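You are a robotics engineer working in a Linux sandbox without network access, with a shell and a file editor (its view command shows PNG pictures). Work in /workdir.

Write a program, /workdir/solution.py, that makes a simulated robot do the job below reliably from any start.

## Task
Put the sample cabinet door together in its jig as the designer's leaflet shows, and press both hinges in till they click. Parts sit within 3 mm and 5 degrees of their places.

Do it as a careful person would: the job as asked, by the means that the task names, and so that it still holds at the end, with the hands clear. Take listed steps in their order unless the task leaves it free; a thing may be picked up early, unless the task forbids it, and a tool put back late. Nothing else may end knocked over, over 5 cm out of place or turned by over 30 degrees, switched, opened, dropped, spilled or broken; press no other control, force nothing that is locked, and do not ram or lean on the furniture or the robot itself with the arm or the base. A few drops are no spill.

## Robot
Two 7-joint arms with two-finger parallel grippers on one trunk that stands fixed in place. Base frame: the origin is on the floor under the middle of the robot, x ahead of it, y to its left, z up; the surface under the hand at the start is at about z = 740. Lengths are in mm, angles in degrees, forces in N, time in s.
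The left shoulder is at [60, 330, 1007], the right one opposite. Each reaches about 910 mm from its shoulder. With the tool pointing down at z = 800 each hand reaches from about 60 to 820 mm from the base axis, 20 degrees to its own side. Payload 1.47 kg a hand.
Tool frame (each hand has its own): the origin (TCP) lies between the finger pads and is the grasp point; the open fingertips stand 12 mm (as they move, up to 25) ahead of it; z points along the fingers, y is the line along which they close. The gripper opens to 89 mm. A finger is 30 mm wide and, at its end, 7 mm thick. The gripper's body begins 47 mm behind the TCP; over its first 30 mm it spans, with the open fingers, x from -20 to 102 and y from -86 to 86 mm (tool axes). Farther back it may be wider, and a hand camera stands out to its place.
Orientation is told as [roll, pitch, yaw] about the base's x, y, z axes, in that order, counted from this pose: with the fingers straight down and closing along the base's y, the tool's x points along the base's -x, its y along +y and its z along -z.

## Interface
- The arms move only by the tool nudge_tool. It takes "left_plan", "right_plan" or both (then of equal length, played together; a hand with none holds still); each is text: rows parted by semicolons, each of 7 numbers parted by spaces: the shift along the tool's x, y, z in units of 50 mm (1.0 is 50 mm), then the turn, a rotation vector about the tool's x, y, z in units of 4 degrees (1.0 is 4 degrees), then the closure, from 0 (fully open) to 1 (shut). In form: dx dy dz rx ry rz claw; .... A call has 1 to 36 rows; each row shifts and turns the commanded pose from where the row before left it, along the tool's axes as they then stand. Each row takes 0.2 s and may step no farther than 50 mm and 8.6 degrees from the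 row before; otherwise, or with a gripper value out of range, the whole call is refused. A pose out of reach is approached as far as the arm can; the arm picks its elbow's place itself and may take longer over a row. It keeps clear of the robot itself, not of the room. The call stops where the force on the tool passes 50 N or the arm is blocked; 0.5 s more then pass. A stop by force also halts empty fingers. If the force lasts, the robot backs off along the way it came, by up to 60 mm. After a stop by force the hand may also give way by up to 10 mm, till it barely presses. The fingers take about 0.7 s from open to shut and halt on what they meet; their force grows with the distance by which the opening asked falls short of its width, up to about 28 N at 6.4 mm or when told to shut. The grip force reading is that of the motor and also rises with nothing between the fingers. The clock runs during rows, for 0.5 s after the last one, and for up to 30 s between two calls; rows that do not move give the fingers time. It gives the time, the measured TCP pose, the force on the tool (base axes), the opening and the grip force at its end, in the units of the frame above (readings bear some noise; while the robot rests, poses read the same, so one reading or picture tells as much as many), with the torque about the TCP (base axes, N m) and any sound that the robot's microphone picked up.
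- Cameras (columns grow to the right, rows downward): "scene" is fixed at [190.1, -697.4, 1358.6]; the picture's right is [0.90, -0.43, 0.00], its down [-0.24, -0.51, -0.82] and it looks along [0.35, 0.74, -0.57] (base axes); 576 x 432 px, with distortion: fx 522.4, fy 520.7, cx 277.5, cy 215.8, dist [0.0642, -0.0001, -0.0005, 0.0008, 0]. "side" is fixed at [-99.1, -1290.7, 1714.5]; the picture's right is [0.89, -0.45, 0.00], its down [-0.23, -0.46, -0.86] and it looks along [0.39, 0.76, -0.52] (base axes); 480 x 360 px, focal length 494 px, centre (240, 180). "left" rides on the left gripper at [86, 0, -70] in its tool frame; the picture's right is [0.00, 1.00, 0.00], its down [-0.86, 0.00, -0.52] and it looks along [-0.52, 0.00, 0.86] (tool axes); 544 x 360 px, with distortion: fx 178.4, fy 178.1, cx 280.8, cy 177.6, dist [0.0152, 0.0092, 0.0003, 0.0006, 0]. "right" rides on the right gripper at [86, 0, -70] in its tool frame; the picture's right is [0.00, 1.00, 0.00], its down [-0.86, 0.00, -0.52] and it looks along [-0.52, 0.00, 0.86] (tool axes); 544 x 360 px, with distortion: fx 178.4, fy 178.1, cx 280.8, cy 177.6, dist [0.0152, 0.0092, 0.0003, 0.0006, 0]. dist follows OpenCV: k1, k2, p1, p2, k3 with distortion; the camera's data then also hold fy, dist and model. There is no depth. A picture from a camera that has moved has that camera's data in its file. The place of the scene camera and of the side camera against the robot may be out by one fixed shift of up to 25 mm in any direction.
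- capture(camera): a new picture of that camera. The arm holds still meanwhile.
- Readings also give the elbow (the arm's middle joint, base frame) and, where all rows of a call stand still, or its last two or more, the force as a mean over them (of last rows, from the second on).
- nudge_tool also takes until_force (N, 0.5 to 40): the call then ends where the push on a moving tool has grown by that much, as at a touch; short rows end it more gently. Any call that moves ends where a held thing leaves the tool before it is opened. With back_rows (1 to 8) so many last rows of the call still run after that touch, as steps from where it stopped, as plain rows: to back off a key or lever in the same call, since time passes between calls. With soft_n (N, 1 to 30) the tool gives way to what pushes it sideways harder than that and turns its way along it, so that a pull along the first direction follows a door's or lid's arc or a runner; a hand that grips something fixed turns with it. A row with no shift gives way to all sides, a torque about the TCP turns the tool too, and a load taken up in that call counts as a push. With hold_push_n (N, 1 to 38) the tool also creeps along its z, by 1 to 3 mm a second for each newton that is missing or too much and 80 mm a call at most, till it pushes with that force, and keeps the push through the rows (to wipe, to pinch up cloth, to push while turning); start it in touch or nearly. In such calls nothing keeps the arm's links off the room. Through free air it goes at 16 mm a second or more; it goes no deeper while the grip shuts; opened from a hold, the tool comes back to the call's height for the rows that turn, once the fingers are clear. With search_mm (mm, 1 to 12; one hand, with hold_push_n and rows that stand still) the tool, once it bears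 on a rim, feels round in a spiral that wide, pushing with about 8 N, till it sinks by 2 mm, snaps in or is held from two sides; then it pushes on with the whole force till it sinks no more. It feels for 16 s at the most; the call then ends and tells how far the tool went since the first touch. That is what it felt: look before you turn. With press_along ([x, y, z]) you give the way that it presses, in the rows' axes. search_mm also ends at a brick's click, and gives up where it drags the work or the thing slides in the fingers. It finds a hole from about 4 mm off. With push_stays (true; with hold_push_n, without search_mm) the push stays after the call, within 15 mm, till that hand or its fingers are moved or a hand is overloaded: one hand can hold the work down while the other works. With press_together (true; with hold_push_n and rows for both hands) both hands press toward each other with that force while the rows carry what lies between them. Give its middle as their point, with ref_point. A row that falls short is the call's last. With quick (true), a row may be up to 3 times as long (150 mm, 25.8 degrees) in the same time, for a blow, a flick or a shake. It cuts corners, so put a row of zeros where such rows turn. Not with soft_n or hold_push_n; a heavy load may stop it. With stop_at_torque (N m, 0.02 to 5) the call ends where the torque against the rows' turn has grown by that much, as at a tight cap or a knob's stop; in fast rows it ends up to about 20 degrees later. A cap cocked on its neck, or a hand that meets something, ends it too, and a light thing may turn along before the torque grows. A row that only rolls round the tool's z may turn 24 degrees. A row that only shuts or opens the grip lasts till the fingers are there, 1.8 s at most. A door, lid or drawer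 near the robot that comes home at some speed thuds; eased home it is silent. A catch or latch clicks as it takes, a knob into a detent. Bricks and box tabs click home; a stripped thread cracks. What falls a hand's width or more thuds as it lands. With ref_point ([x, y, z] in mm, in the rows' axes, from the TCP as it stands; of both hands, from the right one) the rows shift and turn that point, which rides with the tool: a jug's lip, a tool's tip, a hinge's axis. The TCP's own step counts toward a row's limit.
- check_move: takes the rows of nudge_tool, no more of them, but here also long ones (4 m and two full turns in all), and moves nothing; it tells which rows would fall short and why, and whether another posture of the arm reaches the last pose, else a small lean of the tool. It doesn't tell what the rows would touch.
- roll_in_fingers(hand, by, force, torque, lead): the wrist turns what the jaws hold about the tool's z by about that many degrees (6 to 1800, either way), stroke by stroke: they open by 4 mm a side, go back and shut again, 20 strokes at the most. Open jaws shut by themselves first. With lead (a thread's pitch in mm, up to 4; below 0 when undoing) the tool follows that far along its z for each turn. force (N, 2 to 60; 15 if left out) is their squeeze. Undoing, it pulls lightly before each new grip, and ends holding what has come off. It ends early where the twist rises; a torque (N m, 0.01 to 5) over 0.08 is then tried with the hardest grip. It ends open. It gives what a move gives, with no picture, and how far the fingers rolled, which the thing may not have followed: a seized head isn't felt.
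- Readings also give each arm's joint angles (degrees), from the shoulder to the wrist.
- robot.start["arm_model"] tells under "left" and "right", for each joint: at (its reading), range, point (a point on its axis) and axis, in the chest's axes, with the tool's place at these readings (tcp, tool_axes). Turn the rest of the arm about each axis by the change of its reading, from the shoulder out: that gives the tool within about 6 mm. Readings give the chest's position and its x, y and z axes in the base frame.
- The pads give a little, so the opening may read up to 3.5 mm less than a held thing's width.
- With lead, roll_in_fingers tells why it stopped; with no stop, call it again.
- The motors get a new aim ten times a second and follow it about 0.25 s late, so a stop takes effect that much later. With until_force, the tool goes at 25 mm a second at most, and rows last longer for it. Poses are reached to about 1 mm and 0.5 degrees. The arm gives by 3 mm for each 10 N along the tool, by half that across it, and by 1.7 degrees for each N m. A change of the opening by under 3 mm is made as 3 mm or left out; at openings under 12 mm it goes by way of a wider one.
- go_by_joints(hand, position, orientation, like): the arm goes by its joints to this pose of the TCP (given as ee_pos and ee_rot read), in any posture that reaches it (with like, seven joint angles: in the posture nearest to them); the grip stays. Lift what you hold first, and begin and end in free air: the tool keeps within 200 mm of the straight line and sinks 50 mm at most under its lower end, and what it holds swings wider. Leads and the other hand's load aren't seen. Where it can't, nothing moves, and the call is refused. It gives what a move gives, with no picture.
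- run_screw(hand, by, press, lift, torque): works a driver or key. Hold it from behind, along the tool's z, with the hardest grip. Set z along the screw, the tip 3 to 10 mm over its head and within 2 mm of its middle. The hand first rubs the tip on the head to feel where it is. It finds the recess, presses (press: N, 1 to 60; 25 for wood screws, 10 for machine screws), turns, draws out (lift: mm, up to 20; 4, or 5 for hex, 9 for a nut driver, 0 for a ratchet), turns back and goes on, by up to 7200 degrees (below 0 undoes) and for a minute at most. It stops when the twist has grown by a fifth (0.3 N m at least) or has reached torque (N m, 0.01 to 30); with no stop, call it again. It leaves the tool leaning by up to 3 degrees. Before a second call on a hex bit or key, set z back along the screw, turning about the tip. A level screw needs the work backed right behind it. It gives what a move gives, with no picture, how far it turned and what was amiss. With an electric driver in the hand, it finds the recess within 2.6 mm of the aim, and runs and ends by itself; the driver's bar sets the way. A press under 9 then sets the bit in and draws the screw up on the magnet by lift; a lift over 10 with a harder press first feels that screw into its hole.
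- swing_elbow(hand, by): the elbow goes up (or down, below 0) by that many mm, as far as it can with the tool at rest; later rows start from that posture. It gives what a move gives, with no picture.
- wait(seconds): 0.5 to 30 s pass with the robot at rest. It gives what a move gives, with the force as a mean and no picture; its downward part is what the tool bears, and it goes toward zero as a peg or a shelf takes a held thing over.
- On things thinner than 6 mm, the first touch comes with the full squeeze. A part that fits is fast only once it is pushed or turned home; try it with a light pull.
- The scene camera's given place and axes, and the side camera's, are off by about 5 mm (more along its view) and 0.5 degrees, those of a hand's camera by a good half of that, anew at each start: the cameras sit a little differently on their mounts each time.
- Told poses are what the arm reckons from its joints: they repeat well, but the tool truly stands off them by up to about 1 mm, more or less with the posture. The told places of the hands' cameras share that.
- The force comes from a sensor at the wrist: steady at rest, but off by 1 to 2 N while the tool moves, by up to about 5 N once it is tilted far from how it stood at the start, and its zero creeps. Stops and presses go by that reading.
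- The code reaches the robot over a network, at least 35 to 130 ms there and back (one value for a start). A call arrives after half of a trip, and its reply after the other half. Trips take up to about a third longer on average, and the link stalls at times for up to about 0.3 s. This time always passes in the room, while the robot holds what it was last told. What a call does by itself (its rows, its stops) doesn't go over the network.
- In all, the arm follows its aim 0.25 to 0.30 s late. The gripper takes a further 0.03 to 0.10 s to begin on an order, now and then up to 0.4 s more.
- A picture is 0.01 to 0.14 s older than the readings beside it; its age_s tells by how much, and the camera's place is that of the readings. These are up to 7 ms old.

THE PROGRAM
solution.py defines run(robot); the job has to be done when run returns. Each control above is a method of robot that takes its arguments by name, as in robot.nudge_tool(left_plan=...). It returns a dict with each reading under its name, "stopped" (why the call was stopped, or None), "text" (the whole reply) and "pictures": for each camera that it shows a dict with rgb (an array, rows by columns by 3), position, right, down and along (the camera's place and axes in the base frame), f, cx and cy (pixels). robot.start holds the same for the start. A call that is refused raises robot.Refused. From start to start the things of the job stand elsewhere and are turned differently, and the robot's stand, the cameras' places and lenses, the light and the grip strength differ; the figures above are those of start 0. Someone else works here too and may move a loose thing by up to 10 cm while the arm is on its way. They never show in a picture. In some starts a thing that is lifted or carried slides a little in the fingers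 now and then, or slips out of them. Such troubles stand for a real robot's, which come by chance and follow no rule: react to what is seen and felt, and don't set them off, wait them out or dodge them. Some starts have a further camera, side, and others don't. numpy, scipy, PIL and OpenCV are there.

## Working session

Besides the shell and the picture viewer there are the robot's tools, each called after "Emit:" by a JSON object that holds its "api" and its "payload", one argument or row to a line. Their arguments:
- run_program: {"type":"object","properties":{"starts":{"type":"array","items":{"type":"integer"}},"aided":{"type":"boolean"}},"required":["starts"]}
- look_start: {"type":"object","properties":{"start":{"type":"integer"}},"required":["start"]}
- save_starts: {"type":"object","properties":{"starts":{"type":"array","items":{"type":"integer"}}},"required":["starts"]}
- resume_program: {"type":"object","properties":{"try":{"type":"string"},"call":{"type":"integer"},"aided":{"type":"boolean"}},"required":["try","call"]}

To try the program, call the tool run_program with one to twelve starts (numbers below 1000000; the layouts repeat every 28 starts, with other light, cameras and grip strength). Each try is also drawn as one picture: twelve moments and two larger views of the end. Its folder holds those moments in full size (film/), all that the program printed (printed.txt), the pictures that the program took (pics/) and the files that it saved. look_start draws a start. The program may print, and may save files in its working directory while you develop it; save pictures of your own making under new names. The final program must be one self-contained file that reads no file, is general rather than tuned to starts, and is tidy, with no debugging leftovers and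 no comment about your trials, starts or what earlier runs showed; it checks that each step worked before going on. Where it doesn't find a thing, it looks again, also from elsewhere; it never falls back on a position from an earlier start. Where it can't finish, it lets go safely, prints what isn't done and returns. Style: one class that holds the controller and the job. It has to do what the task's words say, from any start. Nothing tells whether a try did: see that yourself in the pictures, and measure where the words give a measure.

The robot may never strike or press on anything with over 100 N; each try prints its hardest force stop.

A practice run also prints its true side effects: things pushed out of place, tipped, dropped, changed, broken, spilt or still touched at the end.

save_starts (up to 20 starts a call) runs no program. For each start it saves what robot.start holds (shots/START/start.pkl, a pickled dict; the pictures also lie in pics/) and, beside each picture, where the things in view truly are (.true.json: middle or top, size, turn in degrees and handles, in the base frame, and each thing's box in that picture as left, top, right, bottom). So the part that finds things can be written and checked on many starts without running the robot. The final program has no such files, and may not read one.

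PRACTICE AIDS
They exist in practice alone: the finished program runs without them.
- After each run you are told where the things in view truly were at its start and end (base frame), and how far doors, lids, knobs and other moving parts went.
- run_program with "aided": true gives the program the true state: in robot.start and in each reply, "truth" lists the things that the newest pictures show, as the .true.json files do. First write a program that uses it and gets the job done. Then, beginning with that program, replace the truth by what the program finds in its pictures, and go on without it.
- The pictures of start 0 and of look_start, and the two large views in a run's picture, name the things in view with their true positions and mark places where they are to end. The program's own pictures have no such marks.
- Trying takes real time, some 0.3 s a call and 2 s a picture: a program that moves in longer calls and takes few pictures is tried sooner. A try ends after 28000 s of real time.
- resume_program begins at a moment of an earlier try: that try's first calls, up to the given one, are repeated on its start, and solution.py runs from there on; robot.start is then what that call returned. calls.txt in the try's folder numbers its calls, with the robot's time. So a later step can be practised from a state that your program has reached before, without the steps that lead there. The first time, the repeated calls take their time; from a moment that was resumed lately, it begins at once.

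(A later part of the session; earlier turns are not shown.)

```bash
cd /workdir && cat src/q_hands.py src/r_job.py; cat build.sh dev/log.py dev/drop.py rs.sh sb.sh
```

```text
    # ---- handling

    def holding(self, hand, width, askew=2.5):
        return width - 5 < self.opening(hand) < width + askew

    def held_pose(self, part):
        return self.tool(part.hand) @ part.grip

    def go_near(self, hand, target, joints):
        """Travels to the target in the posture that is nearest to these joints."""
        joints, arrived = solve_joints(self.arms[hand], target[None], joints[None])
        return arrived[0] and self.travel(hand, joints[0])

    def carry(self, part, frame, step=10.0, **options):
        """Moves the held part straight to this pose; tells if the call stopped."""
        return self.slide(part.hand, frame @ inverse(part.grip), step, **options)

    def pick(self, plan):
        """Takes hold of the part and lifts it; tells if that worked."""
        hand, part, grasp, views = plan.hand, plan.part, plan.grasp, []
        if not (self.make_ready(hand, plan.opening)
                and self.go_near(hand, grasp @ shift(z=-APPROACH), plan.pick_joints)):
            return False
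        for back in (APPROACH / 2, 0):
            views.append(self.snap(hand))
            frame, score = self.refit(part, views, (2, 2.5))
            yaw = np.degrees(part.pose[:3, :3] @ twist_between(part.pose, frame)[3:])[2]
            self.note("pick", back, score, frame[:3, 3] - part.pose[:3, 3], yaw, view=views[-1], part=part, frame=frame)
            grasp = pose(frame[:3, 3]) @ turn(Z, yaw) @ pose(-part.pose[:3, 3]) @ plan.grasp
            part.refuted = score < 0.45
            if part.refuted or self.slide(hand, grasp @ shift(z=-back), 4, until_force=6):
                return False
        self.set_opening(hand, 0)
        if not self.holding(hand, plan.width, 6):
            self.set_opening(hand, plan.opening)
            return False
        part.hand, part.grip, part.width, self.held[hand] = hand, plan.grip, plan.width, part
        plan.grasp = self.aim(hand)
        return not self.slide(hand, shift(z=LIFT) @ plan.grasp, 5, until_force=12) and self.holding(hand, plan.width)

    def line_up(self, plan):
        """Brings the part over its goal and gives the goal as the camera sees it there, or None."""
        hand, part, goal = plan.hand, plan.part, plan.goal
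        frame, views = goal.frame, []
        if not self.go_near(hand, shift(z=goal.depth + HOVER) @ frame @ inverse(part.grip), plan.place_joints):
            return None
        for height in (HOVER / 3, 4):
            views.append(self.snap(hand))
            if not self.check_grip(part, views[-1]):
                return None
            if goal.seat is not None:
                jig = self.sight(goal.seat, views)
                if jig is None:
                    return None
                frame = jig @ inverse(self.jig) @ goal.frame
            gaps = box_gaps(frame @ inverse(part.grip) @ gripper_boxes(plan.width),
                            (goal.depth + height) * Z, self.obstacles())
            if (goal.seat and gaps.min() < 0.5) or self.carry(part, shift(z=goal.depth + height) @ frame, 4, until_force=6):
                return None
        return frame

    def feel_down(self, plan, frame):
        """Lowers the part by feel and gives the height by which it stays short of the frame.

        The hand gives way to side forces; where the part lands on a ledge, it tries beside that.
        """
        hand, part, goal = plan.hand, plan.part, plan.goal
        mouth = goal.depth - (0 if goal.seat is None else goal.seat.lead)
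        firm = 3.0 if part.shape is SLAT else 7.0
        rest, dodges = self.force(hand), DODGES[part.shape.name] if goal.seat else []
        give, dodge, height, left, stalls, tried = np.zeros(3), np.eye(4), mouth - 2, np.inf, 0, 0
        for _ in range(70):
            stopped = self.carry(part, pose(give + height * Z) @ frame @ dodge, 2, until_force=firm + 7)
            if not self.holding(hand, plan.width):
                return np.inf
            push, left = self.force(hand) - rest, (self.held_pose(part) - frame)[2, 3]
            self.note("feel", height, left, push, give[:2], stopped)
            if left < (3 if push[2] > 2.5 or stopped else 0.5 if goal.short else -3):
                break
            side = push * (1, 1, 0) * (np.abs(push) > 0.7)
            give = (give + (0.35 * side).clip(-0.8, 0.8)).clip(-4, 4)
            if push[2] < firm and not stopped:
                height = max(height - 25, 8) if 10.5 < height < mouth - 6 else height - 2.3
                stalls = 0
            elif side.any() and stalls < 2:
                stalls += 1
            elif tried < (len(dodges) if left > mouth - 6 else min(2, len(dodges))):
                self.slide(hand, shift(z=2.5) @ self.tool(hand), 2)
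                if left > mouth - 6:
                    self.check_grip(part, self.snap(hand), left > mouth + 2 or tried == len(dodges) - 3)
                (x, y, yaw), tried = dodges[tried], tried + 1
                height, dodge = (self.held_pose(part) - frame)[2, 3], shift(x, y) @ turn(Z, yaw)
                self.carry(part, pose(give + height * Z) @ frame @ dodge, 1, until_force=firm + 7)
                height, stalls = left - 2, 0
            else:
                break
        return left

    def let_go(self, part):
        hand, part.pose = part.hand, self.held_pose(part)
        self.set_opening(hand, max(self.opening(hand), part.width) + FINGER_PLAY)
        part.hand = self.held[hand] = None
        self.withdraw(hand)

    def set_down(self, part):
        """Lowers a part that is still in the fingers till it touches something, and lets go."""
        if self.opening(part.hand) > 2:
            self.slide(part.hand, shift(z=-400) @ self.aim(part.hand), 12, until_force=3)
        self.let_go(part)

    def put_back(self, plan):
        """Returns a part that is still in the fingers to where it was taken from, and lets go."""
        hand, part = plan.hand, plan.part
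        if self.opening(hand) > 2 and self.go_near(hand, shift(z=LIFT) @ plan.grasp, plan.pick_joints):
            self.slide(hand, shift(z=-5) @ plan.grasp, 2, until_force=3)
            self.let_go(part)
        else:
            self.set_down(part)

    def poise(self, part, points, leans, rise, way=0.0):
        """Brings shut fingers to the rise above one of the points, with room to go the way from it.

        A lean is an angle and a heading, counted from outward. Gives the hand and its pose on the
        point, or None twice.
        """
        obstacles, middle = self.obstacles(without=part), np.mean(points, 0)
        choices = list(itertools.product(points, leans, range(0, 360, 30)))
        for hand in self.hands_for(middle):
            outward = unit(np.cross(middle - self.arms[hand].points[0], Z))
            tools = np.array([pose(point) @ turn(apply(turn(Z, heading), outward), lean) @ turn(Z, yaw)
                              for point, (lean, heading), yaw in choices])
            tools = tools @ pose(rotation=TOOL_DOWN) @ shift(z=-fingertip(0))
            costs = (room_costs(tools, 0, rise * Z, obstacles) + room_costs(tools, 0, way, obstacles)
                     + [np.linalg.norm(point - middle) / 10 + lean / 2 for point, (lean, _), _ in choices])
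            best = np.argsort(costs)[:min(200, np.isfinite(costs).sum())]
            if len(best):
                tools = tools[best]
                costs = costs[best] + self.reach_costs(hand, tools, (
                    lambda low: shift(z=rise) @ low, lambda low: pose(way) @ low))[0]
                if np.isfinite(costs).any() and self.make_ready(hand, 0):
                    index = self.reach_any(hand, shift(z=rise) @ tools, costs)
                    if index is not None:
                        return hand, tools[index]
        return None, None

    def press(self, part, goal, force):
        """Pushes the part home with the shut fingers; gives how far above its place it stays."""
        rise = (part.pose - goal.home)[2, 3] + 14
        top = np.r_[part.pose[:2, 3], np.abs((goal.home @ part.shape.solids)[:, 2]).sum(1).max()]
        hand, tool = self.poise(part, [top], [(0, 0), (5, 0), (10, 0)], rise + HOVER)
        if hand is None:
            return np.inf
        self.slide(hand, shift(z=rise - 8) @ tool, 4, until_force=3)
        rest, height, self.clicked = self.force(hand), rise - 8, False
        for _ in range(60):
            push, left = (self.force(hand) - rest)[2], (self.tool(hand) - tool)[2, 3]
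            self.note("press", height, left, self.force(hand) - rest)
            if push > force or left < -4 or self.clicked:
                break
            height -= 3
            if self.slide(hand, shift(z=height) @ tool, 1.5):
                break
        self.slide(hand, shift(z=rise + HOVER) @ tool, 5)
        return left

    def shove(self, part):
        """Pushes a part that no grip suits into the open with the shut fingers; tells if it could."""
        leans = [(0, 0)] + list(itertools.product((15, 30), range(0, 360, 60)))
        for way in self.open_ways(part):
            line = part.pose[:3, 3] - np.outer(range(0, 240, 2), unit(way))
            gaps = box_distance(line[:, None] + np.outer(range(0, 61, 10), Z), part.pose @ part.shape.solids, 20)
            points = [line[np.argmax(gaps.min(1) > 18)] + aside * np.cross(Z, unit(way)) + up * Z
                      for aside in (0, -8, 8) for up in (-2, 1, 4)]
            stroke = way + 8 * unit(way)
            hand, tool = self.poise(part, points, leans, LIFT, stroke)
            if hand is not None:
                self.note("shove", part.shape.name, way, hand)
                if not self.slide(hand, tool, 4, until_force=3):
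                    self.slide(hand, pose(stroke) @ tool, 4, until_force=6)
                self.slide(hand, pose(LIFT * Z - 4 * unit(way)) @ self.tool(hand), 5)
                return True
        return False

    # ---- the job

    def goals_for(self, part, seats):
        """Every way round in which the part could be let go in one of the seats."""
        kind, right_way, _ = self.reading_of(part)
        turns = [np.eye(4), turn(Z, 180)] if kind == "middle" else [np.eye(4)]
        shorts = SHORTS.get(part.shape.name, ((0, 0),))
        return [make_goal(self.jig @ seat.frame @ about @ same @ right_way, cost, seat, short)
                for seat in seats if seat.kind == kind
                for about in turns for same in part.shape.symmetries for short, cost in shorts
                if short < seat.depth - seat.lead - 6]

    def started_in(self, part, goals):
        """The goal whose seat the part already stands in, the right way round, or None."""
        for goal in goals:
            offset, angle = part.pose[:3, 3] - goal.home[:3, 3], apart(goal.home, part.pose)[1]
            if (np.hypot(*offset[:2]) < 5 and -4 < offset[2] < goal.seat.depth - goal.seat.lead
                    and angle < (25 if part.shape is HINGE else 8)):
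                return goal
        return None

    def move(self, plan):
        """Carries out the plan; tells if the part was let go at its goal."""
        part, goal = plan.part, plan.goal
        reading, left = self.reading_of(part)[:2], np.inf
        if self.pick(plan):
            frame = self.line_up(plan)
            kind, right_way, _ = self.reading_of(part)
            if frame is not None and kind == reading[0] and np.allclose(right_way, reading[1]):
                left = self.feel_down(plan, frame)
        self.note("left", left)
        if left > (goal.depth - goal.seat.lead - 3 if goal.seat else 8):
            self.failed_grasps.append(plan.grasp)
            if part.hand:
                self.put_back(plan)
            return False
        self.let_go(part)
        part.pressed, view = False, self.snap(plan.hand)
        if goal.seat is None:
            part.views = [view]
            part.pose, score = self.refit(part, [view], (2, 3))
            self.note("staged", score, view=view, part=part, frame=part.pose)
            return score > 0.4
        if left < 3 and not goal.short:
            part.pose, part.views = goal.home, [view]
            self.note("seated", self.refit(part, [view], (1, 0.7), (3, 2))[1], view=view, part=part, frame=part.pose)
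            if not self.shows(part, [view]):
                return False
            self.book(part, goal)
        return True

    def book(self, part, goal):
        """Counts the part as seated, unless it is a rail whose grooves prove wrong there."""
        if part.shape is RAIL:
            part.signs = part.signs.clip(-0.5, 0.5)
            self.study(part, part.views)
            self.examine(part, both=True)
            self.note("grooves", part.signs)
        if self.started_in(part, self.goals_for(part, [goal.seat])):
            part.pose, part.seat = goal.home, goal.seat

    def push_home(self, part, goal):
        left = self.press(part, goal, PUSHES[part.shape.name])
        self.note("pressed", left)
        part.pressed = True
        if abs(left) > 2.5 or (part.shape is HINGE and not self.clicked):
            return False
        part.pose, part.views = goal.home, []
        self.book(part, goal)
        return True

    def early_plan(self, seats):
        """A move of a part that is within reach now but would hardly be so later, or None."""
        for part in self.loose():
            if part.handy:
                continue
            seat, then = self.foreseen(part)
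            later = then.direct_plan(part, self.goals_for(part, [seat]))
            if later is None or later.cost > DEAR:
                self.examine(part)
                seat, then = self.foreseen(part)
                later = then.plan(part, self.goals_for(part, [seat]))
                now = (self.plan(part, self.goals_for(part, seats))
                       or self.staging_plan(part, self.goals_for(part, [seat]), then))
                self.note("early", part.shape.name, later and later.cost, now and now.cost)
                if now is not None and (later is None or now.cost < later.cost - 3):
                    return now
            part.handy = later is not None
        return None

    def next_plan(self, seats):
        """The easiest move toward filling the seats, or else one that makes room for that."""
        parts = [part for part in self.loose() if self.goals_for(part, seats)]
        plans = [self.direct_plan(part, self.goals_for(part, seats)) for part in parts]
        for index in np.argsort([plan.cost if plan else np.inf for plan in plans]):
            self.examine(parts[index])
            plan = self.plan(parts[index], self.goals_for(parts[index], seats))
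            if plan is not None:
                return plan
        return cheapest(self.clearing_plan(part, self.goals_for(part, seats)) for part in parts)

    def advance(self, seats):
        """One move toward filling the seats; tells if it went as planned."""
        for part in self.loose():
            goal = self.started_in(part, self.goals_for(part, seats))
            if goal and not part.pressed:
                return self.push_home(part, goal)
        plan = self.early_plan(seats) or self.next_plan(seats)
        self.note("plan", *([plan.hand, plan.part.shape.name, plan.goal.seat and plan.goal.seat.name, plan.cost, np.array(plan.detail), plan.goal.short, plan.width, inverse(plan.grip)[:3, 2:].T.ravel(), plan.part.signs] if plan else []))
        if plan is None:
            stuck = [part for part in self.loose() if self.goals_for(part, seats)]
        else:
            failures = sum(apart(failed, plan.grasp)[0] < 40 for failed in self.failed_grasps)
            stuck = [plan.part] if plan.cost + 6 * failures > 3 * DEAR else []
        if any(self.shove(part) for part in stuck):
            self.failed_grasps = []
            return False
        return plan is not None and self.move(plan)

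    def look_again(self):
        """Looks the whole board over, and then the table round it if a part is still missing."""
        top = max([STILE_HEIGHT] + [seat.mouth[2] + seat.lead for seat in self.open_seats()])
        unseen = np.array([box(30, 215, (0, top + 55)), UNSEEN[1]])
        views = self.survey(SURVEY, unseen)
        fits = [fit_pose(views, JIG, guess, NO_BOXES, ((10, 10, 0.5), (0.05, 0.05, 2)))
                for guess in (self.jig, find_board(views))]
        scores = [support(views, JIG, fit, NO_BOXES)[0] for fit in fits]
        jig = fits[int(scores[1] > scores[0] + 0.1)]
        for part in self.parts:
            part.pose = jig @ inverse(self.jig) @ part.pose
        self.note("jig moved", twist_between(self.jig, jig), np.array(scores))
        self.jig = jig
        self.take_stock(views)
        if len(self.parts) < len(SEATS):
            self.take_stock(views + self.survey(SEARCH, unseen))

    def attempt(self, step, *arguments):
        """Runs a step; where the robot refuses a call, the step has failed."""
        try:
            return step(*arguments)
        except self.robot.Refused:
            self.empty_hands()
            return False

    def empty_hands(self):
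        for part in filter(None, list(self.held.values())):
            self.set_down(part)

    def build(self):
        """Fills the seats in the leaflet's order, for as long as there is hope."""
        setbacks = 0
        for _ in range(MOST_MOVES):
            seats = self.open_seats()
            if not seats or setbacks == MOST_SETBACKS:
                break
            self.mark()
            if not self.attempt(self.advance, seats):
                setbacks += 1
                self.note("SETBACK", say=True)
                self.attempt(self.look_again)
            elif len(self.parts) < len(SEATS) and any(seat.step > seats[0].step for seat in self.open_seats()):
                self.attempt(self.look_again)

    def stand_back(self):
        self.empty_hands()
        if self.working is not None:
            self.park(self.working)

    def run(self):
        try:
            self.take_stock(self.find_jig())
            self.build()
        except Exception as error:
            self.note("ERROR", __import__("traceback").format_exc(), say=True)
            print(f"Stopped early: {error!r}")
        self.attempt(self.stand_back)
        undone = [seat.name for seat in self.empty_seats()]
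        print("Not in place: " + ", ".join(undone) if undone else "The door is assembled.")


def run(robot):
    DoorAssembler(robot).run()
#!/bin/bash
# usage: build.sh [devtail.py ...]
cd /workdir; cat src/*.py > solution.py
for f in "$@"; do cat $f >> solution.py; done
python3 -m py_compile solution.py && wc -l solution.py


import pickle, time as _time, os as _os
class Tap:
    """dev: logs every call"""
    def __init__(s, robot):
        s.r=robot; s.start=robot.start; s.Refused=robot.Refused; s.n=0; s.f=open('trace.txt','w'); s.t0=_time.time(); s.true=None; s.seen=[]
    def __getattr__(s,name):
        def call(**kw):
            try: r=getattr(s.r,name)(**kw)
            except s.Refused as x:
                print(f'-- refused {name} {x}',file=s.f,flush=True); raise
            s.n+=1
            if name=='capture': s.true=r.get('truth'); s.seen.append(s.true or [])
            h=kw.get('hand') or kw.get('camera') or ('left' if 'left_plan' in kw else 'right')
            o={k:v for k,v in kw.items() if not k.endswith('_plan') and k not in('hand','camera','position','orientation','like')}
            if name=='capture': print(f'#{s.n} capture {h}',file=s.f,flush=True)
            else:
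                extra=[l for l in r['text'].split('\n') if not l.startswith(('t:','left_','right_','chest','left joints','right joints','stops so far'))]
                print(f"#{s.n} t{r['t']:.0f}/{_time.time()-s.t0:.0f} {name[:5]} {h} {o or ''} p{r[h+'_ee_pos']} F{r[h+'_wrist_force']} M{r[h+'_moment']} o{r[h+'_opening']}",
                      *( [np.round(r[h+'_joint angles']).astype(int), 'dq %.0f'%np.abs(np.array(kw['like'])-r[h+'_joint angles']).max()] if 'like' in kw else []),*[e[:230] for e in extra],file=s.f,flush=True)
            return r
        return call
def slim(v):
    d=dict(vars(v)); d['image']=np.clip(v.image,0,255).round().astype(np.uint8); return d
np.set_printoptions(suppress=True,precision=2,linewidth=170,legacy='1.25')

def _canvas(v,s=2):
    return cv2.resize(np.clip(v.image[...,::-1]*1.1,0,255).astype(np.uint8),None,fx=s,fy=s,interpolation=cv2.INTER_CUBIC)
def _note(self,*a,view=None,part=None,frame=None,shapes=(),say=False):
    t=' '.join(('%.2f'%x if isinstance(x,(float,np.floating)) else str(x)) for x in a)
    print('   >',t,file=self.robot.f,flush=True)
    if say and a[0] in ("ERROR",): print(t)
    if view is not None:
        im=_canvas(view)
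        for sh,T in list(shapes)+([(part.shape,frame)] if part is not None else []):
            p,_=sh.outline(apply(inverse(T),view.camera[:3,3])); p=apply(T,p)
            for q in (project(view,p[visible(view,p,np.concatenate([self.screens(part),T@sh.screens]))])+.5)*2-.5:
                cv2.circle(im,(int(round(q[0])),int(round(q[1]))),1,(0,0,255),-1)
        cv2.putText(im,t[:70],(5,20),0,.6,(0,255,255),2); cv2.imwrite('n%03d_%s.jpg'%(self.robot.n,a[0]),im)
        pickle.dump((slim(view),None if part is None else (part.shape.name,frame),self.screens(part)),open('n%03d_%s.pkl'%(self.robot.n,a[0]),'wb'))
DoorAssembler.note=_note
_SH={s.name:s for s in (RAIL,SLAT,STILE,HINGE)}
_IM={}
def _imfile(o):
    if id(o) not in _IM:
        f=_os.path.abspath('im%03d.npy'%len(_IM)); np.save(f,np.clip(o,0,255).round().astype(np.uint8)); _IM[id(o)]=(f,o)
    return _IM[id(o)][0]
class _P(pickle.Pickler):
    def persistent_id(s,o):
        if isinstance(o,np.ndarray) and o.shape[1:]==(544,3): return ('img',cv2.imencode('.png',np.clip(o,0,255).round().astype(np.uint8))[1].tobytes()) if 0 else ('imf',_imfile(o))
        for k,v in _SH.items():
            if o is v: return ('shape',k)
        for i,v in enumerate(SEATS):
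            if o is v: return ('seat',i)
class _U(pickle.Unpickler):
    def persistent_load(s,p): return np.load(p[1]).astype(np.float32) if p[0]=='imf' else _SH[p[1]] if p[0]=='shape' else SEATS[p[1]]
def checkpoint(A,tag='',extra=None):
    d={k:v for k,v in vars(A).items() if k not in('robot','reading','views')}
    if getattr(A.robot,'vid',None) is not A.views:
        A.robot.vid=A.views; A.robot.vfile=_os.path.abspath('views%03d.pkl'%A.robot.n)
        pickle.dump([slim(v) for v in A.views],open(A.robot.vfile,'wb'))
    d['views']=A.robot.vfile
    with open('ck%03d.pkl'%A.robot.n,'wb') as f: _P(f).dump((d,extra,{k:v for k,v in A.reading.items() if k not in('pictures','truth')}))
    print('== checkpoint',A.robot.n,tag,file=A.robot.f,flush=True)
def restore(robot,path):
    d,extra,reading=_U(open(path,'rb')).load()
    A=DoorAssembler.__new__(DoorAssembler); vars(A).update(d)
    if robot is None: robot=SimpleNamespace(start=reading,Refused=KeyError)
    A.robot=Tap(robot); A.reading=robot.start; A.robot.n=int(path[-7:-4])
    A.views=[SimpleNamespace(**{'paint':None,**v,'image':v['image'].astype(np.float32)}) for v in pickle.load(open(A.views,'rb'))]
    A.robot.vid=A.views; A.robot.vfile=d['views']
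    return A,extra
def _truth(self,part,frame):
    T=[t for t in (self.robot.true or []) if part.shape.name in t['name'].replace('hinge stile','stile' if part.shape is HINGE else 'hinge stile')]
    if not T: return ''
    t=min(T,key=lambda t:np.linalg.norm(t['centre']-frame[:3,3])); ext=np.abs((frame@part.shape.solids)[:,2,:3]).sum(1)+(frame@part.shape.solids)[:,2,3]
    return 'T%s tilt %s/%.0f'%(np.round(t['centre']-frame[:3,3],1),t.get('tilt'),np.degrees(np.arccos(min(1,abs(frame[2,2])))))
DoorAssembler.truth=_truth
DoorAssembler.mark=lambda self: checkpoint(self,[q.name for q in self.open_seats()])
def run(robot):
    DoorAssembler(Tap(robot)).run()
_stock=DoorAssembler.take_stock
def _ts(self,views):
    true={}
    for T in self.robot.seen:
        for t in T:
            if any(k in t['name'] for k in ('slat','rail','hinge')): true[t['name'],tuple(np.round(np.divide(t['centre'],3)))]=t
    self.robot.seen=self.robot.seen[-30:]
    pickle.dump(list(true.values()),open('true%03d.pkl'%self.robot.n,'wb'))
    old=self.views; self.views=views; checkpoint(self,'stock'); _os.rename('ck%03d.pkl'%self.robot.n,'st%03d.pkl'%self.robot.n); self.views=old
    t0=_time.time(); _stock(self,views)
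    if true:
        for p in self.parts:
            d=min(np.linalg.norm(t['centre']-p.pose[:3,3]) for t in true.values())
            if d>3.5: self.note('FALSE',p.shape.name,p.pose[:3,3].round(),d,say=True)
    self.note('stocked',len(self.parts),'%.0fs'%(_time.time()-t0),say=len(self.parts)<12)
DoorAssembler.take_stock=_ts
_survey=DoorAssembler.survey
def _sv(self,places,unseen):
    if places is SURVEY: self.robot.seen=[]
    return _survey(self,places,unseen)
DoorAssembler.survey=_sv

# dev: lets parts fall on the way, to exercise the recovery
import random as _r
DROP_P=0.22; DROP_MAX=2
_pick,_swing,_lineup=DoorAssembler.pick,DoorAssembler.swing,DoorAssembler.line_up
def _drop(self,hand):
    self.dropin=None; self.drops=getattr(self,'drops',0)+1; part=self.held[hand]
    self.note('INJECT drop',part.shape.name,apply(inverse(self.jig),self.held_pose(part)[:3,3]).round(),say=True)
    self.set_opening(hand,min(88,part.width+14)); self.nudge(hand,np.zeros((3,6))); self.set_opening(hand,0)
def _lu(self,plan):
    rr=_r.Random(int(self.robot.n*7+abs(self.jig[0,3])*1000)); self.dropin=None
    if rr.random()<DROP_P and getattr(self,'drops',0)<DROP_MAX:
        if rr.random()<0.3: _drop(self,plan.hand); return None
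        self.dropin=rr.uniform(0.05,0.95)*np.abs(plan.place_joints-self.joints(plan.hand)).max()
    out=_lineup(self,plan); self.dropin=None
    return out
def _sw(self,hand,goal,splits=3):
    if self.held[hand] and getattr(self,'dropin',None) is not None and splits==3:
        q=self.joints(hand); d=np.abs(goal-q).max()
        if d>self.dropin:
            _swing(self,hand,q+(goal-q)*self.dropin/d,2); _drop(self,hand); return False
        self.dropin-=d
    return _swing(self,hand,goal,splits)
DoorAssembler.line_up=_lu; DoorAssembler.swing=_sw
#!/bin/bash
# usage: rs.sh rundirprefix call : build a solution that resumes from a checkpoint
d=$(ls -d /workdir/runs/$1*)
cat > /workdir/dev/resume.py <<F
def run(robot):
    A,_=restore(robot,'$d/ck$(printf %03d $2).pkl')
    $3
    A.build(); A.park(A.working); print([s.name for s in A.open_seats()])
F
/workdir/build.sh dev/log.py dev/resume.py
#!/bin/bash
# usage: sb.sh runprefix : one line per setback with its last notes
for d in /workdir/runs/$1*; do echo "== ${d##*/}"; W=400 ./tr.sh ${d##*/} | python3 -c "
import sys,re
L=[l.strip() for l in sys.stdin]; plan=''
for i,l in enumerate(L):
    w=l.split()
    if len(w)>1 and w[1]=='plan': plan=' '.join(w[2:]).split('[')[0]
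    if 'SETBACK' in l:
        prev=[x for x in L[max(0,i-4):i] if 'checkpoint' not in x and ' left inf' not in x and not re.match(r'\d+ (plan|early)',x)][-${2:-2}:]
        print(w[0],plan,'|',' | '.join(re.sub(r'; the commanded.*|stopped in row \d+ \(\w+ hand\)|^#?\d+ (t\S+)?','',x)[:${3:-75}] for x in prev))
    elif re.search('FALSE|ERROR|shove|refused',l) or ('stocked' in l and 'stocked 12' not in l): print('   ',l[:120])
    elif 'grooves' in l and min(abs(float(x)) for x in re.findall(r'-?[\d.]+',l)[1:])<1.5: print('   ',l)
"; done
```

```bash
cd /workdir && cat src/f_find.py
```

```text
# ------------------------------------------------------------------------------- finding things

JIG_SHOWN, LIKELY, SURE = 0.45, 0.52, 0.68
CERTAIN = 1.0
TEAL, WOOD = -0.5, 1.5
# Each material's brightness, its warmth beyond that of white in the same shade and its hue, and
# how far these spread.
MATERIALS = {"board": ((4.35, -0.21, 0.002), (0.45, 0.08, 0.014)),
             "glare": ((4.95, -0.08, 0.003), (0.13, 0.05, 0.012)),
             "table": ((5.0, 0.13, 0.007), (0.2, 0.045, 0.009)),
             "white": ((4.95, -0.015, -0.005), (0.35, 0.045, 0.009)),
             "cream": ((4.8, 0.2, 0.02), (0.38, 0.075, 0.015)),
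             "wood": ((4.5, 0.43, 0.01), (0.5, 0.12, 0.022)),
             "teal": ((3.9, -1.15, 0.5), (0.5, 0.25, 0.1))}
PAINTS = {"slat": ("teal", "cream"), "rail": ("white",), "hinge stile": ("white",)}


def plan_matches(views, height, measure, solid, border, yaws, step):
    """Poses, best first, at which a plan of the views measures high on the box and low round it."""
    x_range, y_range = (0, 1200), (-800, 800)
    total = count = 0
    for view in views:
        image, seen = plan_view(view, shift(z=height), x_range, y_range, step)
        total, count = total + seen * measure(image.clip(0)), count + seen
    plan = (total / np.maximum(count, 1)).astype(np.float32)
    plan[count == 0] = np.median(plan[count > 0])
    middle, _, half = box_parts(solid)
    size = int((np.hypot(*half[:2]) + border) / step)
    grid = step * np.stack(np.meshgrid(*[np.arange(-size, size + 1)] * 2, 0, indexing="ij"), -1)
    matches = []
    for yaw in yaws:
        beyond = (np.abs(apply(turn(Z, -yaw), grid[:, :, 0]))[..., :2] - half[:2]).max(-1)
        band = np.abs(beyond) < border
        pattern = band * (np.sign(beyond[band]).mean() - np.sign(beyond)) / band.sum()
        scores = cv2.matchTemplate(plan, pattern.astype(np.float32), cv2.TM_CCORR)
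        for _ in range(3):
            _, score, _, (column, row) = cv2.minMaxLoc(scores)
            cv2.circle(scores, (column, row), int(50 / step), float(scores.min()), -1)
            matches.append((score, shift(x_range[0] + (row + size) * step,
                                         y_range[0] + (column + size) * step, height)
                            @ turn(Z, yaw) @ pose(-middle - half * Z)))
    return [frame for _, frame in sorted(matches, key=lambda match: -match[0])]


def find_board(views):
    """The jig's rough pose, from the dark board on the light table."""
    rough = plan_matches(views, TABLE_HEIGHT + BOARD_THICKNESS,
                         lambda image: -image[..., 0] / 200 - 0.6 * warmth(image).clip(-0.5, 1.5),
                         BOARD, 30, range(-20, 21, 2), 4.0)[0]
    fits = [fit_pose(views, JIG, rough @ shift(y=aside), NO_BOXES, ((20, 20, 5), (0.2, 0.2, 3)),
                     (4, 3, 2)) for aside in (0, -40, -20, 20, 40)]
    return max(fits, key=lambda fit: support(views, JIG, fit, NO_BOXES)[0])


def find_leaflet(views, jig):
    """The leaflet's pose, from its cool paper against the warm table beyond the jig."""
    sheet = [(-1, y, z) for y in np.linspace(-0.95, 0.95, 12) for z in (-0.93,)] + [
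        (-1, y, z) for y in (-0.95, 0.95) for z in np.linspace(-0.9, -0.4, 5)]
    sheet = apply(LEAFLET_SHEET, sheet)
    beside = np.r_[sheet[:12] * (0, 1, 0) - 10 * X, sheet[12:] * (1, 1.11, 1)]
    frames = np.array([jig @ shift(x, y, -BOARD_THICKNESS) @ turn(Z, yaw) for x in range(224, 360, 8)
                       for y in range(-200, 201, 10) for yaw in range(-12, 13, 3)])
    total = np.zeros(len(frames))
    for view in nearest_views(views, apply(jig, (250, 0, 0)), 6):
        points = apply(frames, np.r_[sheet, beside])
        pixels = project(view, points).round().astype(int).clip(0, np.array(view.image.shape[1::-1]) - 1)
        white = (cv2.medianBlur(whiteness(view.image), 5) / 200).clip(0.45, 0.8)
        seen = visible(view, points.reshape(-1, 3), NO_BOXES).reshape(len(frames), 2, -1).all(1)
        values = white[pixels[..., 1], pixels[..., 0]].reshape(len(frames), 2, -1)
        total += (seen * (values[:, 0] - values[:, 1])).sum(1)
    fits = []
    for _ in range(4):
        guess = frames[total.argmax()]
        total[np.linalg.norm((frames - guess)[:, :2, 3] / (12, 35), axis=1) < 1] = -np.inf
        fits.append(fit_pose(views, LEAFLET, guess, NO_BOXES, ((8, 8, 0.1), (0.1, 0.1, 2)), (5, 3, 2)))
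    return max(fits, key=lambda fit: support(views, LEAFLET, fit, NO_BOXES)[0])


def nearest_views(views, point, count):
    seeing = [view for view in views if visible(view, point[None], NO_BOXES)[0]] or views[:1]
    return sorted(seeing, key=lambda view: np.linalg.norm(view.camera[:3, 3] - point))[:count]


def on_table(jig, points):
    x, y, z = np.moveaxis(apply(inverse(jig), points), -1, 0)
    return (-270 < x) & (x < 400) & (np.abs(y) < 520) & (-25 < z) & (z < 270)


def over_board(jig, points):
    return (np.abs(apply(inverse(jig @ BOARD), points)[..., :2]) < 1).all(-1)


def could_rest(jig, shape, frames):
    """Whether a part could rest at such a pose: low over the table, or else on the door."""
    solids = inverse(jig) @ frames @ shape.solids[0]
    middle, extent = solids[..., :3, 3], np.abs(solids[..., :3, :3]).sum(-1)
    on_door = (np.abs(middle[..., :2]) - extent[..., :2] < (20, 210)).all(-1)
    return on_table(jig, frames[..., :3, 3]) & (on_door | (middle[..., 2] - extent[..., 2] < 50))


def colour_samples(views, points, solids):
    """The colours of these points in all the views that show them."""
    return np.concatenate([np.zeros((0, 3))] + [
        colours(view, project(view, points[seen])) for view in views
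        for seen in [visible(view, points, solids)] if seen.any()])


def usual(values):
    return np.median(values, 0) if len(values) else np.zeros(values.shape[1:])


def warmth(colour):
    """Zero for white and grey, one for wood, far more for brass, below zero for teal."""
    colour = colour.clip(0) + 8
    return 2.5 * np.log(colour[..., 0] / colour[..., 2])


def whiteness(colour):
    return colour[..., 2] - 1.5 * (colour[..., 0] - colour[..., 2]).clip(0)


def brassiness(colour):
    """Between zero and one; brass is yellower than wood, even where that lies in shade."""
    red, green, blue = np.moveaxis(colour.clip(0), -1, 0)
    return ((green - blue - 0.3 * (red - green)) / (green + 25) * 5 - 0.9).clip(0, 1)


def cross_2d(first, second):
    return first[..., 0] * second[..., 1] - first[..., 1] * second[..., 0]


def enclosing_quad(hull):
    """Drops the sides of a convex polygon that matter least until four are left."""
    points = cv2.approxPolyDP(hull, 0.8, True)[:, 0].astype(float)
    while len(points) > 4:
        sides = np.roll(points, -1, 0) - points
        before, after = np.roll(sides, 1, 0), np.roll(sides, -1, 0)
        bend = cross_2d(before, after)
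        stretch = cross_2d(sides, after) / np.where(bend > 1e-6, bend, np.nan)
        drop = np.argmin(np.nan_to_num(stretch * cross_2d(before, sides), nan=np.inf))
        points[drop] += np.nan_to_num(stretch[drop]) * before[drop]
        points = np.delete(points, (drop + 1) % len(points), 0)
    return points.astype(np.float32) if len(points) == 4 else None


def white_quads(view):
    """The corners, undistorted, of the four-sided white patches."""
    white = whiteness(cv2.GaussianBlur(view.image, (0, 0), 0.6))
    layers = white, cv2.morphologyEx(white, cv2.MORPH_CLOSE, np.ones((9, 9)))
    for layer, level in itertools.product(layers, range(90, 215, 10)):
        mask = cv2.morphologyEx((layer > level).astype(np.uint8), cv2.MORPH_OPEN, np.ones((3, 3)))
        for contour in cv2.findContours(mask, cv2.RETR_LIST, cv2.CHAIN_APPROX_NONE)[0]:
            if 200 < cv2.contourArea(contour) < 30000:
                outline = (undistort(view, contour) * view.focal[0]).astype(np.float32)
                corners = enclosing_quad(cv2.convexHull(outline)[:, 0])
                if corners is not None and cv2.contourArea(outline) > 0.85 * cv2.contourArea(corners):
                    yield corners / view.focal[0]


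def face_guesses(view, shape):
    """Poses of the shape that would show one of its long faces as a white patch."""
    half = box_parts(shape.solids[0])[2]
    thin, wide, long = np.argsort(half)
    for corners, (across, deep), start in itertools.product(
            white_quads(view), ((wide, thin), (thin, wide)), (0, 1)):
        face = np.array([(-1, -1, 0), (1, -1, 0), (1, 1, 0), (-1, 1, 0)]) * half[[across, long, deep]]
        axes = np.eye(3)[[across, long]]
        _, turns, shifts, errors = cv2.solvePnPGeneric(
            face, np.roll(corners, start, 0), np.eye(3), None, flags=cv2.SOLVEPNP_IPPE)
        for rotation, position, error in zip(turns, shifts, errors):
            if error[0] * view.focal[0] < 1.5:
                found = pose(position[:, 0], cv2.Rodrigues(rotation)[0])
                behind = np.sign(found[:3, 2] @ found[:3, 3]) * half[deep]
                found = (view.camera @ found @ shift(z=behind)
                         @ pose(rotation=np.r_[axes, [np.cross(*axes)]]))
                yield found
                yield levelled(found, long)


def levelled(frame, axis):
    """The pose rolled about one of its axes until the next one lies level or upright."""
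    first, second = frame[2, (axis + 1) % 3], frame[2, (axis + 2) % 3]
    return frame @ turn(np.eye(3)[axis], (np.degrees(np.arctan2(second, first)) + 45) % 90 - 45)


def likeness(colour, material):
    """Between zero and one: how well the material suits the colours, against the best suited."""
    red, green, blue = np.moveaxis(np.log(colour.clip(0) + 8), -1, 0)
    features = np.stack([green, red - blue - 0.27 * (5.35 - green), green - 0.65 * red - 0.35 * blue], -1)
    misfits = {name: (((features - mean) / spread) ** 2).sum(-1) for name, (mean, spread) in MATERIALS.items()}
    best = np.min(list(misfits.values()), 0).clip(max=16)
    return (1.5 * np.exp(0.3 * (best - misfits[material]))).clip(0, 1)


def silhouettes(views, material, solids):
    """What the views, at half size, say of a thing of that material in front of the solids.

    A pixel votes for it where it shows the material on a solid of another colour, and against
    it where it does not show the material. The solids begin with the board, the table and the
    two boxes of the leaflet, whose drawings have no vote.
    """
    results, shares = [], np.zeros((2, len(solids) + 1))
    for view in views:
        image = cv2.GaussianBlur(view.image, (0, 0), 1)[::2, ::2]
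        pixels = 2 * np.stack(np.meshgrid(*map(np.arange, image.shape[1::-1])), -1)
        depths, hits = first_hits(view.camera[:3, 3], rays(view, pixels),
                                  np.concatenate([solids, shrunk(view.gripper, -1.5)]))
        own, hits = likeness(image, material), np.minimum(hits, len(solids))
        shares += [np.bincount(hits, values.ravel(), len(solids) + 1) for values in (own, own >= 0)]
        results.append(SimpleNamespace(view=view, own=own, hits=hits.reshape(own.shape),
                                       depths=depths.reshape(own.shape), blue=np.log(image[..., 2].clip(0) + 8)))
    foreign = (1.3 - 3 * shares[0] / (shares[1] + 1)).clip(0, 1)
    foreign[[0, 2, 3, -1]] = 1, 0, 0, 0
    for seen in results:
        news, table = foreign[seen.hits], seen.hits == 1
        if table.any():
            paler = seen.blue[table] - np.percentile(seen.blue[table], 65)
            news[table] = np.maximum(news[table] * (material == "teal"), (paler / 0.08 - 1.2).clip(0, 1))
        seen.votes = seen.own * cv2.erode(news, np.ones((3, 3))) - 0.8 * (1 - seen.own)
    return results


def votes_at(seen, points):
    """The silhouette's votes on the points, and which of them it shows."""
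    size = np.array(seen.votes.shape[::-1])
    pixels = (project(seen.view, points) / 2 + 0.5).astype(int)
    column, row = np.moveaxis(pixels.clip(0, size - 1), -1, 0)
    distances = np.linalg.norm(points - seen.view.camera[:3, 3], axis=-1)
    shown = ((pixels > 0) & (pixels < size)).all(-1) & (distances < seen.depths[row, column] + 1)
    return shown * seen.votes[row, column], shown


def face_samples(solid):
    """Points on the faces of a box, and the outward area that each stands for."""
    half, points, areas = box_parts(solid)[2], [], []
    for normal in np.r_[np.eye(3), -np.eye(3)]:
        counts = np.where(normal, 1, np.ceil(half / 6.5).clip(2, 12).astype(int))
        ticks = [(2 * np.arange(count) + 1) / count - 1 for count in counts]
        grid = np.array(list(itertools.product(*ticks)))
        points.append(apply(solid, grid + normal))
        areas.append(np.tile(4 * half.prod() * normal / half / len(grid), (len(grid), 1)))
    return np.concatenate(points), np.concatenate(areas)


def apparent_sizes(view, frames, samples, areas):
    """How many pixels each face sample of a part at these poses covers."""
    sights = apply(inverse(frames), view.camera[:3, 3])[..., None, :] - samples
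    return (sights * areas).sum(-1).clip(0) / (sights ** 2).sum(-1) ** 1.5 * view.focal[0] ** 2


def poses_through(near, far, half, random, count=1200):
    """Random poses of a box whose length runs from one of the near points to one of the far."""
    first, second = (points[random.integers(len(points), size=count)] for points in (near, far))
    along = unit(second - first + random.normal(0, 2, first.shape))
    level = random.random((count, 1)) < 0.4
    across = unit(np.cross(along, np.where(level, Z, random.normal(size=along.shape))))
    across = np.where(random.random((count, 1)) < 0.5, across, np.cross(along, across))
    frames = np.tile(np.eye(4), (count, 1, 1))
    frames[:, :3, :3] = np.roll(np.stack([along, across, np.cross(along, across)], -1), half.argmax(), -1)
    frames[:, :3, 3] = (first + second) / 2 + along * half.max() * random.uniform(-0.4, 0.4, (count, 1))
    return frames


def best_cover(outlines, shape, frames, solids, random, count=300):
    """Breeds from these poses the one that covers most votes without sinking into the solids."""
    half, (samples, areas) = box_parts(shape.solids[0])[2], face_samples(shape.solids[0])
    long, skin = half == half.max(), box_skin(shrunk(shape.solids[:1], 1), 25)
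    scale = np.r_[0.6 + long, 0.8 / half.max() + 0.8 * long / np.median(half)]
    for spread in (8, 6, 4.5, 3.5, 2.5, 2, 1.5, 1, 0):
        points = apply(frames, samples)
        shaded = -0.3 - 0.5 * (frames[:, 2, :3] @ unit(areas).T).clip(0)
        votes = sum((apparent_sizes(seen.view, frames, samples, areas)
                     * votes_at(seen, points)[0].clip(shaded)).sum(1) for seen in outlines)
        sunk = -box_distance(apply(frames, skin), solids, 1.0).min(1).clip(max=0)
        frames = frames[np.argsort(0.03 * sunk * abs(votes.max()) - votes)[:int(3 + 3 * spread)]]
        noise = random.normal(0, spread, (count, 6)) * random.uniform(0.2, 1, (count, 1)) * scale
        steps = np.tile(np.eye(4), (count, 1, 1))
        steps[:, :3, 3], steps[:, :3, :3] = noise[:, :3], Rotation.from_rotvec(noise[:, 3:]).as_matrix()
        frames = np.concatenate([frames, frames[random.integers(len(frames), size=count)] @ steps])
    return frames[0]


def silhouette_guesses(views, shape, material, jig, solids):
    """Poses of the part in the spaces that all the views show in its material's colour."""
    random, half = np.random.default_rng(len(solids)), box_parts(shape.solids[0])[2]
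    outlines = silhouettes(views, material, solids)
    cloud = apply(jig, np.r_[random.uniform((-250, -500, -9), (300, 500, 70), (90000, 3)),
                             random.uniform((-250, -500, 70), (300, 500, 140), (30000, 3)),
                             random.uniform((-50, -230, 140), (50, 230, 240), (6000, 3))])
    votes, shown = np.sum([votes_at(seen, cloud) for seen in outlines], 0)
    merit = votes / (shown + 2)
    for _ in range(7):
        cloud, merit = cloud[merit > 0.25], merit[merit > 0.25]
        if len(cloud) < 8:
            return
        gaps = np.linalg.norm(cloud[::1 + len(cloud) // 400, None] - cloud, axis=-1)
        gaps = gaps[((gaps < 25) @ merit ** 2).argmax()]
        near, far = cloud[gaps < 25], cloud[gaps < 1.6 * half.max()]
        outlines.sort(key=lambda seen: -votes_at(seen, near)[0].clip(0).sum()
                      / np.linalg.norm(seen.view.camera[:3, 3] - near.mean(0)))
        frame = best_cover(outlines[:8], shape, poses_through(near, far, half, random), solids, random)
        yield frame
        for roll in (0, 90, 30, 60, 120, 150):
            yield levelled(frame, half.argmax()) @ turn(half == half.max(), roll)
        merit = merit * (gaps > 15) * (box_distance(cloud, frame @ shape.solids[:1], 20) > 12)


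def views_for(shape, views):
    """Brass glints too much for its edges to tell, so hinges are fitted to their silhouettes."""
    if shape is not HINGE:
        return views
    masks = [cv2.morphologyEx(cv2.GaussianBlur(brassiness(view.image), (0, 0), 0.7), cv2.MORPH_CLOSE,
                              cv2.getStructuringElement(cv2.MORPH_ELLIPSE, (7, 7))) for view in views]
    return [SimpleNamespace(**{**vars(view), "image": np.dstack([100 * mask] * 3)})
            for view, mask in zip(views, masks)]


def patch_spots(view, mask, heights):
    """The points that each small patch of the mask would cover at each of the heights."""
    count, labels, stats, _ = cv2.connectedComponentsWithStats(mask.astype(np.uint8))
    for label in range(1, count):
        if 25 < stats[label, cv2.CC_STAT_AREA] < 6000:
            sights, eye = rays(view, np.argwhere(labels == label)[:, ::-1]), view.camera[:3, 3]
            for height in heights:
                spots = eye + sights * ((height - eye[2]) / sights[:, 2:].clip(max=-0.05))
                if np.ptp(spots, axis=0).max() < 70:
                    yield spots


def hinge_guesses(view, jig):
    """Poses of a hinge, lying or standing at likely heights, behind each brass patch."""
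    for spots in patch_spots(view, view.image[..., 0] > 50, jig[2, 3] + np.array([-2, 7, 16, 27, 52])):
        x, y = np.linalg.eigh(np.cov(spots[:, :2].T))[1][:, 1]
        for yaw in np.degrees(np.arctan2(y, x)) + np.array([0, -35, 35]):
            yield pose(spots.mean(0)) @ turn(Z, yaw) @ turn(Y, 90)
        yield pose(spots.mean(0))


def patch_guesses(views, shape, jig, solids):
    """Poses of such parts behind patches of their colour, those guessed most often first."""
    guesses, votes = [], []
    for view in views:
        for guess in hinge_guesses(view, jig) if shape is HINGE else face_guesses(view, shape):
            if could_rest(jig, shape, guess):
                alike = np.flatnonzero(same_place(shape, np.reshape(guesses, (-1, 4, 4)), guess, 6, 10))
                if len(alike):
                    votes[alike[0]] += 1
                else:
                    guesses.append(guess)
                    votes.append(1)
    if shape is HINGE:
        votes = [colour_match(views, shape, guess, solids) for guess in guesses]
    return [guesses[index] for index in np.argsort(np.negative(votes), kind="stable")[:150 if shape is HINGE else 40]]


def upright_guesses(views, shape, jig, solids):
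    """Poses of a slat in a rack, of a stile on its edge, or of a rail that stands on a tenon."""
    if shape is SLAT:
        near = nearest_views(views, apply(jig, RACK_PLACES[3, :3, 3]), 6)
        return [max((rack @ shift(y=along) for along in range(-100, 101, 3)),
                    key=lambda frame: support(near, SLAT, frame, solids, 1.5)[0])
                for rack in jig @ RACK_PLACES if box_distance(rack[:3, 3], solids, 5) > 0]
    if shape is STILE:
        return plan_matches(views, jig[2, 3] + STILE_HEIGHT, lambda image: whiteness(image).clip(60, 180),
                            STILE_BODY, 12, range(-90, 90, 3), 3.0)[:12]
    tenons = [spots.mean(0) for view in views
              for spots in patch_spots(view, warmth(view.image) > WOOD, jig[2, 3] + np.array([125, 135]))
              if on_table(jig, spots.mean(0))]
    woods = [warmth(colour_samples(views, tenon[None], NO_BOXES)) > WOOD for tenon in tenons]
    order = np.argsort([-wood.sum() / (len(wood) + 2) for wood in woods])
    return [pose(tenons[index] - 62.5 * Z) @ turn(Z, yaw) for index in order[:6] for yaw in range(0, 180, 30)]


def holes_up(views, frame, solids):
    """The stile's pose slid and turned over till its two holes lie on those in the pictures."""
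    frames = [frame @ turn(Y, over) @ shift(y=along) for over in (0, 180) for along in range(-60, 61, 3)]
    scores = [support(views, HOLES, guess, solids, 1.5)[0] for guess in frames]
    if max(scores) < 0.45:
        return min(frame, frame @ turn(Y, 180), key=lambda guess: guess[2, 2])
    return frames[np.argmax(scores)]


def same_place(shape, first, second, distance, angle):
    """Whether two poses of a part agree, half turns about its axes aside."""
    likeness = np.abs((first * second)[..., :3, 2 if shape is HINGE else 0:3].sum(-2)).min(-1)
    return ((np.linalg.norm((first - second)[..., :3, 3], axis=-1) < distance)
            & (likeness > np.cos(np.radians(angle))))


def body_colour(views, shape, frame, solids):
    """Colour samples from the part's uppermost face."""
    up = np.abs(frame[2, :3]).argmax()
    grid = np.array(list(itertools.product((-0.8, -0.4, 0.4, 0.8), repeat=2)))
    points = apply(frame @ shape.solids[0], np.insert(grid, up, np.sign(frame[2, up]), axis=1))
    return colour_samples(views, points, np.concatenate([solids, frame @ shape.screens]))


def colour_match(views, shape, frame, solids):
    """Between zero and one: how well the colours at this pose suit the part."""
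    if shape is HINGE:
        core = apply(frame, [(x, y, z) for x, y in ((4, 0), (-4, 0), (0, 4), (0, -4))
                             for z in (-11, -5, 5, 11)])
        brass = colour_samples(views, core, solids)[:, 0] / 100
        return min(1, 1.3 * brass.sum() / max(len(brass), 8))
    (samples, areas), seen, sizes = face_samples(shape.solids[0]), [], []
    points = apply(frame, samples)
    for view in views:
        seen.append(colours(view, project(view, points)))
        sizes.append(apparent_sizes(view, frame, samples, areas) * visible(view, points, solids))
    seen, sizes = np.concatenate(seen), np.sqrt(np.concatenate(sizes))
    share = max(likeness(seen, paint) @ sizes for paint in PAINTS[shape.name]) / (sizes.sum() + 10)
    if shape is RAIL:
        tenons = colour_samples(views, apply(frame, list(itertools.product((-4, 4), (-7, 7), (-64, 64)))),
                                np.concatenate([solids, frame @ shape.screens]))
        share = min(share, 0.2 + 1.3 * likeness(tenons, "wood").sum() / (len(tenons) + 1))
    return np.clip((share - 0.22) / 0.33, 0, 1)


def likelihood(views, shape, frame, solids):
    """How well edges and colours bear out a part at this pose; about 0.8 for a true one."""
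    edges = support(views, shape, frame, solids, 1.5 if shape is HINGE else 1.0)[0]
    if shape is SLAT:
        ends, count = support(views, SLAT_ENDS, frame, solids, 1.5)
        edges = min(edges, 0.25 + ends + 10 / (count + 10))
    return edges * colour_match(views, shape, frame, solids)


def polished(views, shape, frame, solids):
    """The likeliest of the fits near this one, which may have caught on a groove or a shadow."""
    half = box_parts(shape.solids[0])[2]
    long, near = half == half.max(), nearest_views(views, frame[:3, 3], 6)
    steps = [turn(long, roll) for roll in (-28, -14, 14, 28)] + [
        pose(aside * axis) for axis in np.eye(3)[~long] for aside in (-5, 5)]
    score = likelihood(views, shape, frame, solids)
    while shape.name in (RAIL.name, SLAT.name) and LIKELY - 0.05 < score < 0.8:
        fits = [fit_pose(near, shape, frame @ step, solids, (6, 8), (4, 3, 2, 2)) for step in steps]
        scores = [likelihood(views, shape, fit, solids) for fit in fits]
        if max(scores) < score + 0.03:
            break
        frame, score = fits[np.argmax(scores)], max(scores)
    return frame, score


def find_parts(views, shape, count, jig, solids, expected=()):
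    """Up to so many poses at which the views show such parts, clear of the solids."""
    core = box_skin(shape.solids[:1] @ box(0.5, 0.6, 0.6), 10)
    views, found, doubtful = views_for(shape, views), [], []

    def others():
        return np.concatenate([solids] + [other @ shape.solids for other in found])

    def free(frame, sunk=0):
        return (len(found) < count and could_rest(jig, shape, frame)
                and box_distance(apply(frame, core), others(), 5).min() > -sunk)

    def weigh(guess, slack, reaches, enough=SURE):
        if not free(guess, 8):
            return False
        near = nearest_views(views, guess[:3, 3], 6)
        frame = fit_pose(near, shape, guess, others(), slack, reaches)
        if shape is STILE and free(frame):
            frame = holes_up(near, frame, others())
        frame = fit_pose(near, shape, frame, others(), np.divide(slack, 2), (2, 2))
        frame, score = polished(views, shape, frame, others()) if free(frame) else (frame, 0)
        if not free(frame):
            return False
        if score > enough:
            found.append(frame)
        elif score > LIKELY:
            doubtful.append((score, frame))
        return score > enough

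    for guess in expected:
        weigh(guess, (1, 0.5), (2,), (LIKELY + SURE) / 2)
    sources = {"hinge": [patch_guesses], "slat": [upright_guesses], "rail": [patch_guesses, upright_guesses],
               "hinge stile": [upright_guesses, patch_guesses]}
    for source in sources[shape.name]:
        for guess in source(views, shape, jig, others()) if len(found) < count else ():
            weigh(guess, (12, 12), (4, 3) if shape is SLAT or shape is HINGE else (7, 4, 3))
    for paint in PAINTS.get(shape.name, ()):
        while len(found) < count and any(weigh(guess, (8, 10), (4, 3) if shape is SLAT else (7, 4, 3))
                                         for guess in silhouette_guesses(views, shape, paint, jig, others())):
            pass
    for _, frame in sorted(doubtful, key=lambda fit: -fit[0]):
        if free(frame):
            found.append(frame)
    return found


def groove_signs(view, frame, solids):
    """For the rail's sides at -y and +y: above zero if the view shows a groove, below if none.

    A groove shows as a dark band on the side and as a dark notch in the shoulders.
    """
    across, signs = np.linspace(-9, 9, 19), np.zeros(2)
    end = np.sign(apply(inverse(frame), view.camera[:3, 3])[2])
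    strips = ([(22.5, z) for z in range(-40, 41, 10)], [(y, end * 53.5) for y in (17, 18, 19, 20)])
    for (index, side), strip in itertools.product(enumerate((-1, 1)), strips):
        points = apply(frame, [(x, side * y, z) for y, z in strip for x in across])
        seen = visible(view, points, np.concatenate([solids, frame @ RAIL.solids]))
        pixels = project(view, points).reshape(len(strip), -1, 2)
        along = np.gradient(pixels[:, 9], axis=0)
        span = np.abs(cross_2d(pixels[:, -1] - pixels[:, 0], unit(along)))
        rows = seen.reshape(len(strip), -1).all(1) & (span > 8) & (np.linalg.norm(along, axis=1) > 0.6)
        if rows.sum() >= 3:
            profile = np.log(np.median(colours(view, pixels[rows]).mean(2), 0).clip(0) + 15)
            rim = np.minimum(np.maximum.accumulate(profile), np.maximum.accumulate(profile[::-1])[::-1])
            signs[index] += (np.clip((rim - profile).max() / 0.1 - 1.2, -1, 1)
                             * min(2, (np.median(span[rows]) - 7) / 5))
    return signs


def screw_signs(view, frame, solids):
    """For the hinge's ends at -z and +z: above zero if the view shows a screw, below if none.

    The steel screw is bluer than the brass round it, in light as in shade.
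    """
    rim, signs = ring(5.3)[:, 0], np.zeros(2)
    spots = np.array([(x, y, 0) for x, y in itertools.product(range(-3, 4), repeat=2) if x * x + y * y < 11])
    for index, end in enumerate((-1, 1)):
        points = apply(frame, np.r_[rim, spots] + end * HINGE_LENGTH / 2 * Z)
        sight = view.camera[:3, 3] - points.mean(0)
        size = 2 * HINGE_RADIUS * view.focal[0] * end * (frame[:3, 2] @ sight) / (sight @ sight)
        if size > 7 and visible(view, points[len(rim):], solids).all():
            red, _, blue = colours(view, project(view, points)).clip(0).T
            steel = blue / (red + 12)
            contrast = np.percentile(steel[len(rim):], 90) - np.percentile(steel[:len(rim)], 65)
            signs[index] = np.clip(contrast / 0.08 - 1.5, -1, 1) * min(1, (size - 6) / 4)
    return signs


def lying_flat(frame, jig):
    """A hinge's pose, laid exactly flat if it is low enough to lie on the board or the table."""
    height = apply(inverse(jig), frame[:3, 3])[2] - HINGE_RADIUS
    floor = 0 if over_board(jig, frame[:3, 3]) else -BOARD_THICKNESS
    if height > 2.5 or abs(frame[2, 2]) > 0.4:
        return frame
    axis = unit(frame[:3, 2] * (1, 1, 0))
    across = unit(np.cross(frame[:3, 1], axis))
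    return pose(frame[:3, 3] + (floor - height) * Z, np.c_[across, np.cross(axis, across), axis])
```

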